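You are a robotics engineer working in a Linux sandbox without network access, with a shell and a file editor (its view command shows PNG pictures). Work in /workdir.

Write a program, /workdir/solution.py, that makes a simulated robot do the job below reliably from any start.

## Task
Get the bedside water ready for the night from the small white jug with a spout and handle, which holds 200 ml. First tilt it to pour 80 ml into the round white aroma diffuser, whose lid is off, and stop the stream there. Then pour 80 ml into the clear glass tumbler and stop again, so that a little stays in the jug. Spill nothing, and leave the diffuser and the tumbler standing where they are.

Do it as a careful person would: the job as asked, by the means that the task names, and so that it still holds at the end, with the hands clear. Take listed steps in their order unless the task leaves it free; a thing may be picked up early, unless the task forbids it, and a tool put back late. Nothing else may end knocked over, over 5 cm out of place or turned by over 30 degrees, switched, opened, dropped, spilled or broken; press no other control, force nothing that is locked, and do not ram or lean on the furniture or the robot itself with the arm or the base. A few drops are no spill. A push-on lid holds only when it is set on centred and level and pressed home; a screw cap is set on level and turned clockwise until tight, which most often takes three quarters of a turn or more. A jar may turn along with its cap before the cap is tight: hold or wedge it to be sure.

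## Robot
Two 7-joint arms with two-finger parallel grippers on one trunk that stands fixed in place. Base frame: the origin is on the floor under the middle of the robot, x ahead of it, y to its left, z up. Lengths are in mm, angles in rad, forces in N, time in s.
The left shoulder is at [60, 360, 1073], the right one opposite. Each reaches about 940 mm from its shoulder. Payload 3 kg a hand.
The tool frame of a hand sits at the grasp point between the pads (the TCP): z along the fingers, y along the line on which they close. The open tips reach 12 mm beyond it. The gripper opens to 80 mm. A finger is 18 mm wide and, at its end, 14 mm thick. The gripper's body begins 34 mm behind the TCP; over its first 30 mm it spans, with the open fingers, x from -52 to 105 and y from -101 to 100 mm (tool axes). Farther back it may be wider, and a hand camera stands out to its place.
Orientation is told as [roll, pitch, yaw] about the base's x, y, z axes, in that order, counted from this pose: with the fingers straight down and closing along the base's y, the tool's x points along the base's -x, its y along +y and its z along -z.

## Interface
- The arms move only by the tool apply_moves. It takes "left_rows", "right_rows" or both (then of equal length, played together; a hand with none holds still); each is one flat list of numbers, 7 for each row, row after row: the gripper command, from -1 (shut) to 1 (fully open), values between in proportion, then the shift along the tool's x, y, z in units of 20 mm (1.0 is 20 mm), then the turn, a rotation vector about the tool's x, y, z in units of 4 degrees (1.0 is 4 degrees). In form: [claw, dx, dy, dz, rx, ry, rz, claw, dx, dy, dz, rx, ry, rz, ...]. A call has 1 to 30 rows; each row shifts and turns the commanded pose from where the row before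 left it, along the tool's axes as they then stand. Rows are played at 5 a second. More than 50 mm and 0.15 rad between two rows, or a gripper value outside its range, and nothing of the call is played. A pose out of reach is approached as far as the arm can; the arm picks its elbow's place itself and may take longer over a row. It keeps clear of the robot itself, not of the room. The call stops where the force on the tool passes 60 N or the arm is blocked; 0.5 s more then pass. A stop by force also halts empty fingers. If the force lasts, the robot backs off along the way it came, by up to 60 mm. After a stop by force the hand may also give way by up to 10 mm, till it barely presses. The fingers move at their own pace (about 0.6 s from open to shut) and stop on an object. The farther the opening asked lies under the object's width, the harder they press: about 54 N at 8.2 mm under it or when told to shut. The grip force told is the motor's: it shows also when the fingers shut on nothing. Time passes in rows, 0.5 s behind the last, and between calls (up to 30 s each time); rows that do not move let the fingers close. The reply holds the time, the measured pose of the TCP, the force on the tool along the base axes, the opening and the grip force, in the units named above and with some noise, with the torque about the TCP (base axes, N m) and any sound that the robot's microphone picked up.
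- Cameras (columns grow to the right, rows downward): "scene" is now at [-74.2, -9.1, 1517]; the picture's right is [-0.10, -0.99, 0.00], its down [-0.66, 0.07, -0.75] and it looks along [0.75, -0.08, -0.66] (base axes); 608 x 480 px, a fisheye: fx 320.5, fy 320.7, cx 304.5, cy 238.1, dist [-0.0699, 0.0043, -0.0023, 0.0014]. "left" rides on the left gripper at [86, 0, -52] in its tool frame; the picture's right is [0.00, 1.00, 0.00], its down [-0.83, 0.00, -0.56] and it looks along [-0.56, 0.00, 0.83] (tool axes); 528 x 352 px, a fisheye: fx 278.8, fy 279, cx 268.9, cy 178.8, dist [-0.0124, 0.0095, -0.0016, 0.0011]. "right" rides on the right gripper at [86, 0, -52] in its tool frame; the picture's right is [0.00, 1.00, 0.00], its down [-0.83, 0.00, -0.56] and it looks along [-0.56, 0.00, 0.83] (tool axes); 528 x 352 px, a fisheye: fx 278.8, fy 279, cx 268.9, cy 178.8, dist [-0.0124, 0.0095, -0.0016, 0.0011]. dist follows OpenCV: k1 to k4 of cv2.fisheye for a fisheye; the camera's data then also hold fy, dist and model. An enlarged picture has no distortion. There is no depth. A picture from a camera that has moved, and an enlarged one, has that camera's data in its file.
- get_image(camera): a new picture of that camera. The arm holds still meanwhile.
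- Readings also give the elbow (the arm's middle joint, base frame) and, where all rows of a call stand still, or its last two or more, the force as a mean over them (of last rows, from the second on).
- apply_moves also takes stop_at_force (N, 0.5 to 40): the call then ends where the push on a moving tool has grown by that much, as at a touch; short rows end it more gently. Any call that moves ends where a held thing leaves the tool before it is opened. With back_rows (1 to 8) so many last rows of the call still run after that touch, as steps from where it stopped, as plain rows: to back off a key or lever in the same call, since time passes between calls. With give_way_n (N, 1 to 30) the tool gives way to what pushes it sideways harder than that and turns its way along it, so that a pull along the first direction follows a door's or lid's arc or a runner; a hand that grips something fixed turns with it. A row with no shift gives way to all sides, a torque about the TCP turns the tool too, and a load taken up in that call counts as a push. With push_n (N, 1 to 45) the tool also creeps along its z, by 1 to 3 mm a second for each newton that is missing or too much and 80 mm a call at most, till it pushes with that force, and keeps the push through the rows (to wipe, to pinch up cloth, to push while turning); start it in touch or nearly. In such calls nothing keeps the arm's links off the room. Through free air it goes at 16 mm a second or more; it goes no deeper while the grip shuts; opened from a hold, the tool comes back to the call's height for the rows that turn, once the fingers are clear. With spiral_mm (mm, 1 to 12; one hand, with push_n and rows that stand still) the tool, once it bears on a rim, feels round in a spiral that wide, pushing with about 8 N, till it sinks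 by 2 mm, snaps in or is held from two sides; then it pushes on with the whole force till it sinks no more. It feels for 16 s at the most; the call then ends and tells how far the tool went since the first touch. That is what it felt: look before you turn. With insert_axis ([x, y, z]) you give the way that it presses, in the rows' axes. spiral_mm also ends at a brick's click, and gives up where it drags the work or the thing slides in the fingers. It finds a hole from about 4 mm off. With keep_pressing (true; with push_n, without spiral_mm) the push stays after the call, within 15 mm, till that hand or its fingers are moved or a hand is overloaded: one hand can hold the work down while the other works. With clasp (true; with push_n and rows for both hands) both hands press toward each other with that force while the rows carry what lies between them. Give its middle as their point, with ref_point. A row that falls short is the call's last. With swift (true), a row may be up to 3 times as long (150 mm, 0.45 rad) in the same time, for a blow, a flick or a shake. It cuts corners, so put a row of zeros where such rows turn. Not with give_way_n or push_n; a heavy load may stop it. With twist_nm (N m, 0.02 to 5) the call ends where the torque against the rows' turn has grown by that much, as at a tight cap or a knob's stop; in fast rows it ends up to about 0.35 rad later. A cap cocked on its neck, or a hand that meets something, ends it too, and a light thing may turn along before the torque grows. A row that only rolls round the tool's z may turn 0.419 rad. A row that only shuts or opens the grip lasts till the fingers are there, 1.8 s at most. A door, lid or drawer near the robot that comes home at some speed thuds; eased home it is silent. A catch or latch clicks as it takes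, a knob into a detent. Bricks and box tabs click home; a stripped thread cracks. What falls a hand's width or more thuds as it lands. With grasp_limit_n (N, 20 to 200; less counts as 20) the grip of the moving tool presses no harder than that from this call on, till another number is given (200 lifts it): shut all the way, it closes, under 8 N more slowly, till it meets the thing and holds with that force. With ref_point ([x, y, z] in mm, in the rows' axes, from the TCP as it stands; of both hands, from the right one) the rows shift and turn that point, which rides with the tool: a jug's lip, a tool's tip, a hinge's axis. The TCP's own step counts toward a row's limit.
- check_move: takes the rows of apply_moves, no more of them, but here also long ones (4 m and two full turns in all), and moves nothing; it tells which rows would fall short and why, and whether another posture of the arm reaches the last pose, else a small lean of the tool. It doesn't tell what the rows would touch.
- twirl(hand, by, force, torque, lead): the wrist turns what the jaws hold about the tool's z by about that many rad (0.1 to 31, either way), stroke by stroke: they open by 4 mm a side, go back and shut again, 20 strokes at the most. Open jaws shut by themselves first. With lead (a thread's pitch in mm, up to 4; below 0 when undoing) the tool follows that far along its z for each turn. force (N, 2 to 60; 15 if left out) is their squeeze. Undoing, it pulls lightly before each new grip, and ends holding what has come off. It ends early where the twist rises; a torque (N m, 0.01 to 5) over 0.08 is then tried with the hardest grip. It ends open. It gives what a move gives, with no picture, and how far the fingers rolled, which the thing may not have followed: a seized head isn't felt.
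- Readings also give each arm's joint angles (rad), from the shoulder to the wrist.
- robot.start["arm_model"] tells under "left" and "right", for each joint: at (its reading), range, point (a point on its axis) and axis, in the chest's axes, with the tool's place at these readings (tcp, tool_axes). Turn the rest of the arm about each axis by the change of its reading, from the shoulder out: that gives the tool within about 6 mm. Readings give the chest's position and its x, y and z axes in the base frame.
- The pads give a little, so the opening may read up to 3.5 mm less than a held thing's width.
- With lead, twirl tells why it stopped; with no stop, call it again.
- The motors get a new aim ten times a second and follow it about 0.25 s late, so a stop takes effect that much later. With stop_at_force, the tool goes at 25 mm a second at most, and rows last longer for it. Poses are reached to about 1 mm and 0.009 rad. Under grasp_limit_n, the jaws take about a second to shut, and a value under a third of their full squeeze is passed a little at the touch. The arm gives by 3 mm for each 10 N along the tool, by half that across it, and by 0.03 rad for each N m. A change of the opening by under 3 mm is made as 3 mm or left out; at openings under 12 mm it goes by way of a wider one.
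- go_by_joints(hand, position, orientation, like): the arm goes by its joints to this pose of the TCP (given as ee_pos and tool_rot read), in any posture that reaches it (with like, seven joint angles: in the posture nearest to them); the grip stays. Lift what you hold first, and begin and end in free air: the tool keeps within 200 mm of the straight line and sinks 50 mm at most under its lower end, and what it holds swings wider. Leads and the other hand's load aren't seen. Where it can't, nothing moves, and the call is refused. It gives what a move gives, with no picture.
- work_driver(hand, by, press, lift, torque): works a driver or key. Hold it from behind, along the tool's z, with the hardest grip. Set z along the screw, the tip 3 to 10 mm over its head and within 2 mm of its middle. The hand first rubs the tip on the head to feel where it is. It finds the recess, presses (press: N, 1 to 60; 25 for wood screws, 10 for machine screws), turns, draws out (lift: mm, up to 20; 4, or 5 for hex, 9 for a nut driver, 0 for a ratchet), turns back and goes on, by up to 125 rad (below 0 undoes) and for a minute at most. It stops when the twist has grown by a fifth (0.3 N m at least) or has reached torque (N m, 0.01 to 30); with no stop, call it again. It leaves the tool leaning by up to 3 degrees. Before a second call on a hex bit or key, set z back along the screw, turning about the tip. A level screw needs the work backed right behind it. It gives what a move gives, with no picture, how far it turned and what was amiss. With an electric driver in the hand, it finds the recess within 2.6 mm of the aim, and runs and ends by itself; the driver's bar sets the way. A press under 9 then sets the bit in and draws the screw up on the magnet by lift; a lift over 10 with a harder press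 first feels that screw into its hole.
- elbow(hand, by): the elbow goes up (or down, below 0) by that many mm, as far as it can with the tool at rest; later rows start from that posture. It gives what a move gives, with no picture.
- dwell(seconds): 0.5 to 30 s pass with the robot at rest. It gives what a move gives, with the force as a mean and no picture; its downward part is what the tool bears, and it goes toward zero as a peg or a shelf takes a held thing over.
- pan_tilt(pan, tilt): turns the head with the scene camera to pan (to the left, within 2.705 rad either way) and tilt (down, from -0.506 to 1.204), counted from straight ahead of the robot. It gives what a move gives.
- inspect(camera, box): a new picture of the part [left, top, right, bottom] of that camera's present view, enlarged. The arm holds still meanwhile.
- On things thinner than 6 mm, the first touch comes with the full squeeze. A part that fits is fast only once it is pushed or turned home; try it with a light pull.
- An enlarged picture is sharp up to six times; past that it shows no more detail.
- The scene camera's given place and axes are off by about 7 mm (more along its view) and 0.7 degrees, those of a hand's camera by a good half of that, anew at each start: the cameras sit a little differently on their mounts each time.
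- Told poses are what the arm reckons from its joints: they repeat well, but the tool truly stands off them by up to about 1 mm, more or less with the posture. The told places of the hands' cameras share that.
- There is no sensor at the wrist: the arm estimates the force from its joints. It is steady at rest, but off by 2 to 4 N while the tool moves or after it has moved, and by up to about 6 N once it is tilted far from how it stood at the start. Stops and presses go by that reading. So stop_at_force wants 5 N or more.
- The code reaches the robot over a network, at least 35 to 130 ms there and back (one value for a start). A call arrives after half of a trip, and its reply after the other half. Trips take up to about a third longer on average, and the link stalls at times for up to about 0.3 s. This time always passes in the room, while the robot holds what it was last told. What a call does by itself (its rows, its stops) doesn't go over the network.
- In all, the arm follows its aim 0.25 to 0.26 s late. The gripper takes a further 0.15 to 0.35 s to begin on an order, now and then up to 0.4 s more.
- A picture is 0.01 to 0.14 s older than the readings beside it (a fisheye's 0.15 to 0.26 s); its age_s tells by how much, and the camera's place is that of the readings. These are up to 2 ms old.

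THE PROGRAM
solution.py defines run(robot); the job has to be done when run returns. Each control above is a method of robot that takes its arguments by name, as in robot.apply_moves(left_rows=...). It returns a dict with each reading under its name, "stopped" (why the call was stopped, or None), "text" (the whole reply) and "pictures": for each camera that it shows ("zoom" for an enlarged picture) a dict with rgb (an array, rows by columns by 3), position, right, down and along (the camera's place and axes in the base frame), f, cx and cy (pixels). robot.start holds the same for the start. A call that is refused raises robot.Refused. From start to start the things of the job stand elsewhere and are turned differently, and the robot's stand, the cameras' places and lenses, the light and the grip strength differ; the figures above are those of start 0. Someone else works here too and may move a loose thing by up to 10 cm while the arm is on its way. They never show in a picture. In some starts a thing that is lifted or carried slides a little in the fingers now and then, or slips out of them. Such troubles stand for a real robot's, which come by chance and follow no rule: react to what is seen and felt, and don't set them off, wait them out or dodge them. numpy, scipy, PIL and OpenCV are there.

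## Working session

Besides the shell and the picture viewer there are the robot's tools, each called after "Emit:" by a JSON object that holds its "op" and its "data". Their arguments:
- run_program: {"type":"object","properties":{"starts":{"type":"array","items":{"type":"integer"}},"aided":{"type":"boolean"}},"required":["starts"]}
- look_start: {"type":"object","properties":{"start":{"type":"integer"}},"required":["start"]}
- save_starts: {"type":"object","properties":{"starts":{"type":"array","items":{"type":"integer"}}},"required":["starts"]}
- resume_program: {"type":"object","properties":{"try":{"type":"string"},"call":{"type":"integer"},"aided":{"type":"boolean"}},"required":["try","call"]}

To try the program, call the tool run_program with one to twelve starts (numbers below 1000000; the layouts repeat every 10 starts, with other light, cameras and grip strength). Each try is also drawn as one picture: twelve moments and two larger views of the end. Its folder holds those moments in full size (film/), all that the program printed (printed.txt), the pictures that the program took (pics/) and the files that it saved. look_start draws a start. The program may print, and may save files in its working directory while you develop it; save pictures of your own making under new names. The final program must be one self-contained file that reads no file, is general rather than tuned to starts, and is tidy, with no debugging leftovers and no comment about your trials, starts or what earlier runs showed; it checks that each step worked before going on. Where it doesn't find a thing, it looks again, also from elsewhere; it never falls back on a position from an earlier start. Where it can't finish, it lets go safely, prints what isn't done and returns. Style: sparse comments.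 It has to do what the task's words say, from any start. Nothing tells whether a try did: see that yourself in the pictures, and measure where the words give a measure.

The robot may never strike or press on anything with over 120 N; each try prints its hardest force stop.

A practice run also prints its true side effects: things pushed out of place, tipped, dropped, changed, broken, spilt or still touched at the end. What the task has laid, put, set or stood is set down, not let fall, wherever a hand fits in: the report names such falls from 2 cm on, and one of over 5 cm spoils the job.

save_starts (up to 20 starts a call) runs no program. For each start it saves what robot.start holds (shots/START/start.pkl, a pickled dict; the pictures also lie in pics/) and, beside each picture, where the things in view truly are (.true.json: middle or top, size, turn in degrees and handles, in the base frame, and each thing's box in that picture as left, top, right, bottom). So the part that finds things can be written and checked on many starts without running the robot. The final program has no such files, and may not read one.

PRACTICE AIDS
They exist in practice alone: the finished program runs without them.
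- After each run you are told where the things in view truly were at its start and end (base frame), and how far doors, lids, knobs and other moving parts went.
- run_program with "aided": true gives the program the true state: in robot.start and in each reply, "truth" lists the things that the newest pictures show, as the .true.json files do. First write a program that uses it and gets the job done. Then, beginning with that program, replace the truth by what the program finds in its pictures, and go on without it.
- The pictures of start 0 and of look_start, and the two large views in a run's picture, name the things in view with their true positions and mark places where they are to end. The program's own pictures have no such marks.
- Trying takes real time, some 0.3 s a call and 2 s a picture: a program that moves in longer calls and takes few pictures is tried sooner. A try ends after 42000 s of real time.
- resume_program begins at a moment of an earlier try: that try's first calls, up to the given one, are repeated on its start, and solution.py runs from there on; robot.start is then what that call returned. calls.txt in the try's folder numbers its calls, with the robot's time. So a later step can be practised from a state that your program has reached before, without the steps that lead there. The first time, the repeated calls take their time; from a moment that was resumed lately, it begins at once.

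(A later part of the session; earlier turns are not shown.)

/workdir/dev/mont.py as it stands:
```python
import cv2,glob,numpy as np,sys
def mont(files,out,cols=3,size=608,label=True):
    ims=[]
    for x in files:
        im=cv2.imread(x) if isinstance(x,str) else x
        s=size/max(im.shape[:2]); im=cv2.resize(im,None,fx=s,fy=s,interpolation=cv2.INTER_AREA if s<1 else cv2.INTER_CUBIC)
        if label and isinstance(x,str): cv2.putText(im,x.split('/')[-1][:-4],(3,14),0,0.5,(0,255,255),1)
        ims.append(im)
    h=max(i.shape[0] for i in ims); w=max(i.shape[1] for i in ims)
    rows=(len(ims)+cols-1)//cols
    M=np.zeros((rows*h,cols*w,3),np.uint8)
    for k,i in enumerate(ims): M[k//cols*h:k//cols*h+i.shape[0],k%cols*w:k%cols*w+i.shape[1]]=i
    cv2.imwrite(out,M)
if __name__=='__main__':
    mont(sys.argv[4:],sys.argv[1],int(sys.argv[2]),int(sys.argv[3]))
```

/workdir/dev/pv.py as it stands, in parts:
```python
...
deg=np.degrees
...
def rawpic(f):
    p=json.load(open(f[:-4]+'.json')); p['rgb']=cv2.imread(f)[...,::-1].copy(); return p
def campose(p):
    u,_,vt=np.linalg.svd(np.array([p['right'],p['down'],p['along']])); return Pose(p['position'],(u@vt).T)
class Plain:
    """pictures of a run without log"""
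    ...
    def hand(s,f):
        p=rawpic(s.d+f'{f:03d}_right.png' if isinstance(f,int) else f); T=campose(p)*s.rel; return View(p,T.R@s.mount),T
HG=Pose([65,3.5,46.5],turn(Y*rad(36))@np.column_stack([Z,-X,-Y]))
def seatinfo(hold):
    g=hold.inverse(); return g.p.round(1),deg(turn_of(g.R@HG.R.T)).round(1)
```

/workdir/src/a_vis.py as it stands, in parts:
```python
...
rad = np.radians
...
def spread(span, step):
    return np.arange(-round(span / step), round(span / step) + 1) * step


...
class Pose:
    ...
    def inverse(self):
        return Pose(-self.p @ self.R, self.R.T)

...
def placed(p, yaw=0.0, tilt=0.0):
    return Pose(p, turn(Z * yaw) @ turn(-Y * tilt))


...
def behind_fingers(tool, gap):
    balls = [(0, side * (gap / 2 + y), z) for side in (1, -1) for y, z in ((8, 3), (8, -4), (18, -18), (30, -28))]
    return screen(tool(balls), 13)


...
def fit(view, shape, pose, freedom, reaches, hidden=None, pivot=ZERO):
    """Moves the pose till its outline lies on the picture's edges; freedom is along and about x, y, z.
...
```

```bash
cd /workdir/dev && cat > s11.py <<'E'
from pv import *
from itertools import product
def slipped(sag,slide): return placed(HG(slide*X),0,sag+slide/60)*Pose(-HG.p)
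def track(v,T,hold,stages=((3,4,.75),(15,12,.6))):
    last=T*hold; hid=behind_fingers(T,8.6)
    for k,(sag,slide,least) in enumerate(stages):
        fits=[fit(v,held_jug_shape,last*slipped(*b),[3,3,3,.1,.1,.1],r,hid,HG.p) for b in product(rad(spread(sag,3)),spread(slide,4)) for r in ((2,1.5,1,.7),(8,5,3,1.5,.7))]
        j,q=max(fits,key=lambda f:f[1]-abs(f[0].tilt-last.tilt))
        if q>least: return T.inverse()*j,q,k,deg(j.tilt)
    return hold,q,9,deg(j.tilt)
if __name__=='__main__':
  for r in sorted(glob.glob(f'/workdir/runs/{sys.argv[1]}*')):
    R=Plain(r.split('/')[-1]); fs=[f for f in R.rights if abs((campose(rawpic(f))*R.rel).R[2,2])<0.3][2:-1]
    b=HG.inverse(); out=[]
    for f in fs:
        v,T=R.hand(f); b,q,k,t=track(v,T,b); s=seatinfo(b)
        out.append(f'{t:.1f}({s[1][1]:+.1f},{s[1][2]:+.0f},{q*100:.0f})'+'W'*k)
    print(r[-2:],' '.join(out),flush=True)
E
(OMP_NUM_THREADS=1 python s11.py 035 > /tmp/a.txt &  OMP_NUM_THREADS=1 python s11.py 036; wait; cat /tmp/a.txt)
```

```text
50 -1.1(-1.1,+0,93) -7.9(-0.5,-2,91) -8.6(-0.3,-3,93) 17.7(-0.5,-2,90) 54.6(-0.7,-3,88) 58.9(-0.8,-4,91) 26.7(-0.1,-3,91) 13.3(-0.2,-4,95) 40.3(-0.4,-4,95) 69.2(-0.9,-3,94) 75.2(-0.3,-4,95) 23.9(-1.2,-4,95) 0.6(+0.3,-5,86)
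51 0.3(+0.1,+0,93) -8.3(-0.2,-0,94) -8.5(-0.4,+0,99) 18.3(-1.0,+0,98) 54.8(-1.6,+0,94) 60.0(-1.2,+0,94) 25.1(-1.4,+1,95) 14.7(-1.5,+1,99) 42.3(-0.9,+1,96) 71.8(-1.2,+1,95) 77.2(-1.2,+1,94) 25.2(-1.2,+1,99) 1.0(-0.1,+1,95)
52 -0.9(-1.0,+0,91) -2.8(+3.5,-4,96) -7.8(+4.1,-4,97) 18.4(+3.7,-4,96) 55.0(+3.2,-4,96) 58.4(+1.8,-3,93) 60.2(+1.7,-3,93) 25.7(+1.8,-3,93) 14.3(+1.4,-3,97) 41.4(+2.0,-3,93) 71.8(+1.7,-3,93) 77.5(+1.6,-4,95) 24.9(+1.3,-3,97) 0.1(+1.4,-3,91)
53 -0.2(-0.4,-0,94) -8.1(-0.8,+0,90) -7.5(+0.1,+1,97) 18.9(-0.2,+0,95) 55.4(-0.4,+0,99) 59.7(-1.0,+0,99) 25.4(-0.7,+1,97) 15.1(-0.3,+0,99) 41.8(-0.8,+1,97) 72.0(-0.4,+0,94) 77.6(-0.6,+0,95) 24.7(-0.6,+0,99) -0.7(-0.7,+0,95)
54 0.6(+0.5,-0,93) -9.0(-0.4,+0,97) -8.4(-0.3,+0,99) 19.3(-0.2,+0,98) 54.9(-0.2,+0,96) 59.9(-0.5,+0,93) 25.4(-0.3,+0,93) 15.3(+0.0,+0,100) 42.2(+0.1,-0,95) 71.5(-0.2,+0,95) 77.3(-0.6,+0,94) 25.8(-0.4,+0,97) 0.1(-0.4,+0,88)
55 -0.7(-0.5,+0,85) -7.1(-0.4,-0,97) -8.2(-1.0,+0,100) 18.9(-0.7,+1,97) 55.7(-0.8,+1,92) 59.6(-1.2,+1,97) 25.5(-0.9,+1,99) 14.9(-0.8,+1,100) 41.1(-1.1,+1,96) 71.7(-0.9,+1,96) 76.8(-1.2,+1,94) 24.6(-1.2,+1,95) 0.1(-1.0,+1,95)
56 0.2(+0.2,-1,91) -7.5(+0.1,-0,100) -6.7(+0.9,-0,94) 19.5(+0.5,-1,97) 55.1(-0.3,-0,97) 60.5(+0.2,-1,99) 25.6(+0.1,-0,97) 15.0(+0.0,-0,99) 42.4(-0.0,-0,97) 71.6(-0.4,+0,94) 77.7(-0.2,-0,94) 25.0(+0.1,-0,99) 0.5(+0.7,-1,91)
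57 -0.6(-0.4,+0,94) -7.8(-0.1,-0,98) -8.5(-0.3,+0,98) 19.0(-0.3,+0,96) 54.6(-1.3,+0,95) 60.0(-1.0,+0,95) 25.8(-0.4,-0,97) 15.4(-0.2,-1,100) 41.6(-0.8,-0,95) 71.6(-0.9,+0,94) 77.9(-0.8,+0,96) 25.1(-0.8,+0,98) -0.4(-1.2,+0,92)
58 -0.8(-0.8,+0,88) -7.7(-0.8,+0,96) -8.0(-0.8,+0,95) 18.5(-1.0,+0,90) 55.3(-0.7,-1,89) 60.0(-0.6,-1,84) 25.9(-0.0,-1,94) 15.2(-0.2,-1,97) 42.0(-0.3,-1,95) 70.9(-0.4,-1,94) 77.3(-0.4,-1,93) 25.4(-0.4,-1,98) 0.2(-0.6,-1,90)
59 1.3(+1.0,-2,96) -1.9(+7.1,-3,95) -7.9(+7.1,-4,97) 17.1(+5.1,-3,96) 54.5(+5.1,-3,94) 57.4(+5.1,-3,93) 25.2(+5.7,-3,97) 10.0(+2.7,-1,96) 39.9(+2.4,-0,97) 69.6(+1.8,+0,93) 74.7(+2.3,-0,96) 25.2(+2.3,-0,93) -1.5(+0.1,+3,95)
29 -0.5(-0.7,-0,93) -8.2(-1.0,+0,97) -7.1(-0.4,-0,98) 19.3(-0.4,-0,97) 54.7(-0.5,-0,98) 59.6(-0.6,-0,98) 25.7(-0.5,-0,96) 14.8(-0.1,-0,100) 42.1(-0.1,-1,100) 71.4(-0.9,-0,99) 75.9(-0.8,-0,98) 25.7(-0.8,+0,100) 0.6(-0.2,-0,94)
38 0.6(+0.6,-1,96) -6.5(+0.2,-0,98) -9.2(-0.1,+0,100) 18.6(-0.6,+0,96) 54.8(-0.8,-2,93) 59.9(-0.9,-2,93) 25.5(-0.5,-2,97) 15.2(-0.4,-3,100) 41.9(-0.7,-2,95) 71.3(-1.1,-1,94) 77.7(-1.1,-1,96) 25.7(-0.8,-1,96) 1.9(+1.2,-3,96)
40 -0.3(-0.8,-0,95) -6.7(+0.2,-2,96) -7.6(+0.2,-1,93) 18.5(-0.5,-1,97) 55.0(-1.0,-1,96) 60.0(-0.5,-1,96) 25.4(-0.3,-2,97) 15.0(-0.5,-1,99) 41.7(-0.7,-1,95) 71.9(-0.5,-2,96) 77.3(-0.8,-1,95) 25.5(-0.7,-1,96) -0.1(-0.8,-1,92)
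44 1.6(+1.5,-2,94) -8.9(+0.1,-1,96) -8.3(-0.4,-0,95) 19.2(-0.4,-0,92) 54.8(-0.5,-0,97) 60.1(-0.5,-0,100) 25.1(-0.5,-0,95) 15.4(-0.5,-0,100) 42.2(-0.5,-0,97) 72.6(-0.2,-1,95) 78.2(-0.4,-1,95) 25.4(-0.4,-1,99) 2.1(+1.6,-2,94)
46 -0.5(-0.4,+0,94) -7.6(-0.2,+0,96) -8.0(-0.2,+0,94) 18.8(+0.3,-1,98) 54.6(-0.4,-2,92) 59.8(-0.3,-2,93) 25.6(+0.1,-2,98) 15.2(+0.1,-3,100) 41.3(-0.3,-2,97) 71.8(-0.3,-2,95) 77.2(-0.4,-4,94) 25.2(-0.4,-4,98) -0.6(-1.1,-3,96)
47 -1.0(-1.0,+0,100) -6.9(+0.0,+0,98) -8.2(+0.4,-0,100) 18.5(+0.2,+0,96) 55.2(+0.1,+0,96) 60.7(+0.3,-0,97) 24.7(-0.3,+0,97) 15.8(+0.2,-2,100) 42.8(+0.3,-2,97) 72.8(+0.2,-2,91) 78.6(-0.3,-2,95) 25.0(-0.7,-2,98) -1.0(-1.2,-1,95)
```

```bash
cd /workdir && md5sum solution.py runs/036_start50/solution.py runs/036_start59/solution.py && python3 -m py_compile solution.py && wc -l solution.py && grep -nE "open\(|pickle|np\.load|np\.save|imwrite|imread|truth" solution.py; grep -n "#" solution.py | head -60; for s in 50 51 52 53 54 55 56 57 58 59; do echo "== $s"; tail -n 6 runs/036_start$s/printed.txt; done
```

```text
eaca6906c07b974fb7bc36a00e8ddb9e  solution.py
eaca6906c07b974fb7bc36a00e8ddb9e  runs/036_start50/solution.py
eaca6906c07b974fb7bc36a00e8ddb9e  runs/036_start59/solution.py
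1053 solution.py
90:# ---------------------------------------------------------------- pictures
92:PALE, DARK, ANY, LINE = 1, -1, 0, 2     # kinds of edge: pale inside, dark inside, any step, dark line
149:# ---------------------------------------------------------------- shapes
150:# A shape maps an eye in the thing's frame to a list of edges: points, outward normals, kind, which are seen.
151:# Origins lie on the table, the jug's x points to its handle, and profiles are (radius, height).
276:# ---------------------------------------------------------------- finding things
421:# The display's digits 0 to 9, each as 13 rows of 9 ink levels.
464:# ---------------------------------------------------------------- arms
525:# ---------------------------------------------------------------- pouring
528:TAIL = 1.0      # still runs out while the jug tips back
531:# How far the lip stays short of a mouth's middle: a full stream leaps ahead, a thin one curls back.
534:# From the side, one finger through the handle, where the jug's weight wedges it against the fingers.
537:# The water that the jug keeps at each tilt.
580:# ---------------------------------------------------------------- the job
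584:# Profile, bearing of the jug's handle against the table, and tilt for each row of the pour.
590:ALOFT = (70, -150, 400)     # in the table's frame, as are the lookouts
592:BEDSIDE_HEIGHT = 500    # where the search begins; the hand's camera then measures it
593:FREE_DEPTH = 185        # the hand stays this near the front edge, clear of the fan
600:        self.table = None       # middle of the top's front edge, x inward
606:        self.hold = None        # the jug in the tool's frame, while it is held by the handle
607:        self.leave = None       # how to get the hand off the jug
613:    # Looking
736:            # Seen edge-on, the rim's two sides fit almost alike: the smaller change of tilt then wins.
743:    # Moving the jug by its neck
823:    # Holding the jug by its handle
896:    # Pouring
983:    # The whole
== 50
The level in the tumbler shows about 74 ml
Done: 81 of 80 ml poured into the diffuser
Done: 82 of 80 ml poured into the tumbler
== 51
The level in the tumbler shows about 82 ml
Done: 81 of 80 ml poured into the diffuser
Done: 79 of 80 ml poured into the tumbler
== 52
The level in the tumbler shows about 74 ml
Done: 84 of 80 ml poured into the diffuser
Done: 81 of 80 ml poured into the tumbler
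== 53
The level in the tumbler shows about 81 ml
Done: 81 of 80 ml poured into the diffuser
Done: 80 of 80 ml poured into the tumbler
== 54
The level in the tumbler could not be seen
Done: 81 of 80 ml poured into the diffuser
Done: 79 of 80 ml poured into the tumbler
== 55
The level in the tumbler shows about 76 ml
Done: 81 of 80 ml poured into the diffuser
Done: 81 of 80 ml poured into the tumbler
== 56
The level in the tumbler shows about 77 ml
Done: 79 of 80 ml poured into the diffuser
Done: 80 of 80 ml poured into the tumbler
== 57
The level in the tumbler shows about 79 ml
Done: 80 of 80 ml poured into the diffuser
Done: 81 of 80 ml poured into the tumbler
== 58
The level in the tumbler shows about 77 ml
Done: 80 of 80 ml poured into the diffuser
Done: 80 of 80 ml poured into the tumbler
== 59
The level in the tumbler shows about 74 ml
Done: 85 of 80 ml poured into the diffuser
Done: 81 of 80 ml poured into the tumbler
```

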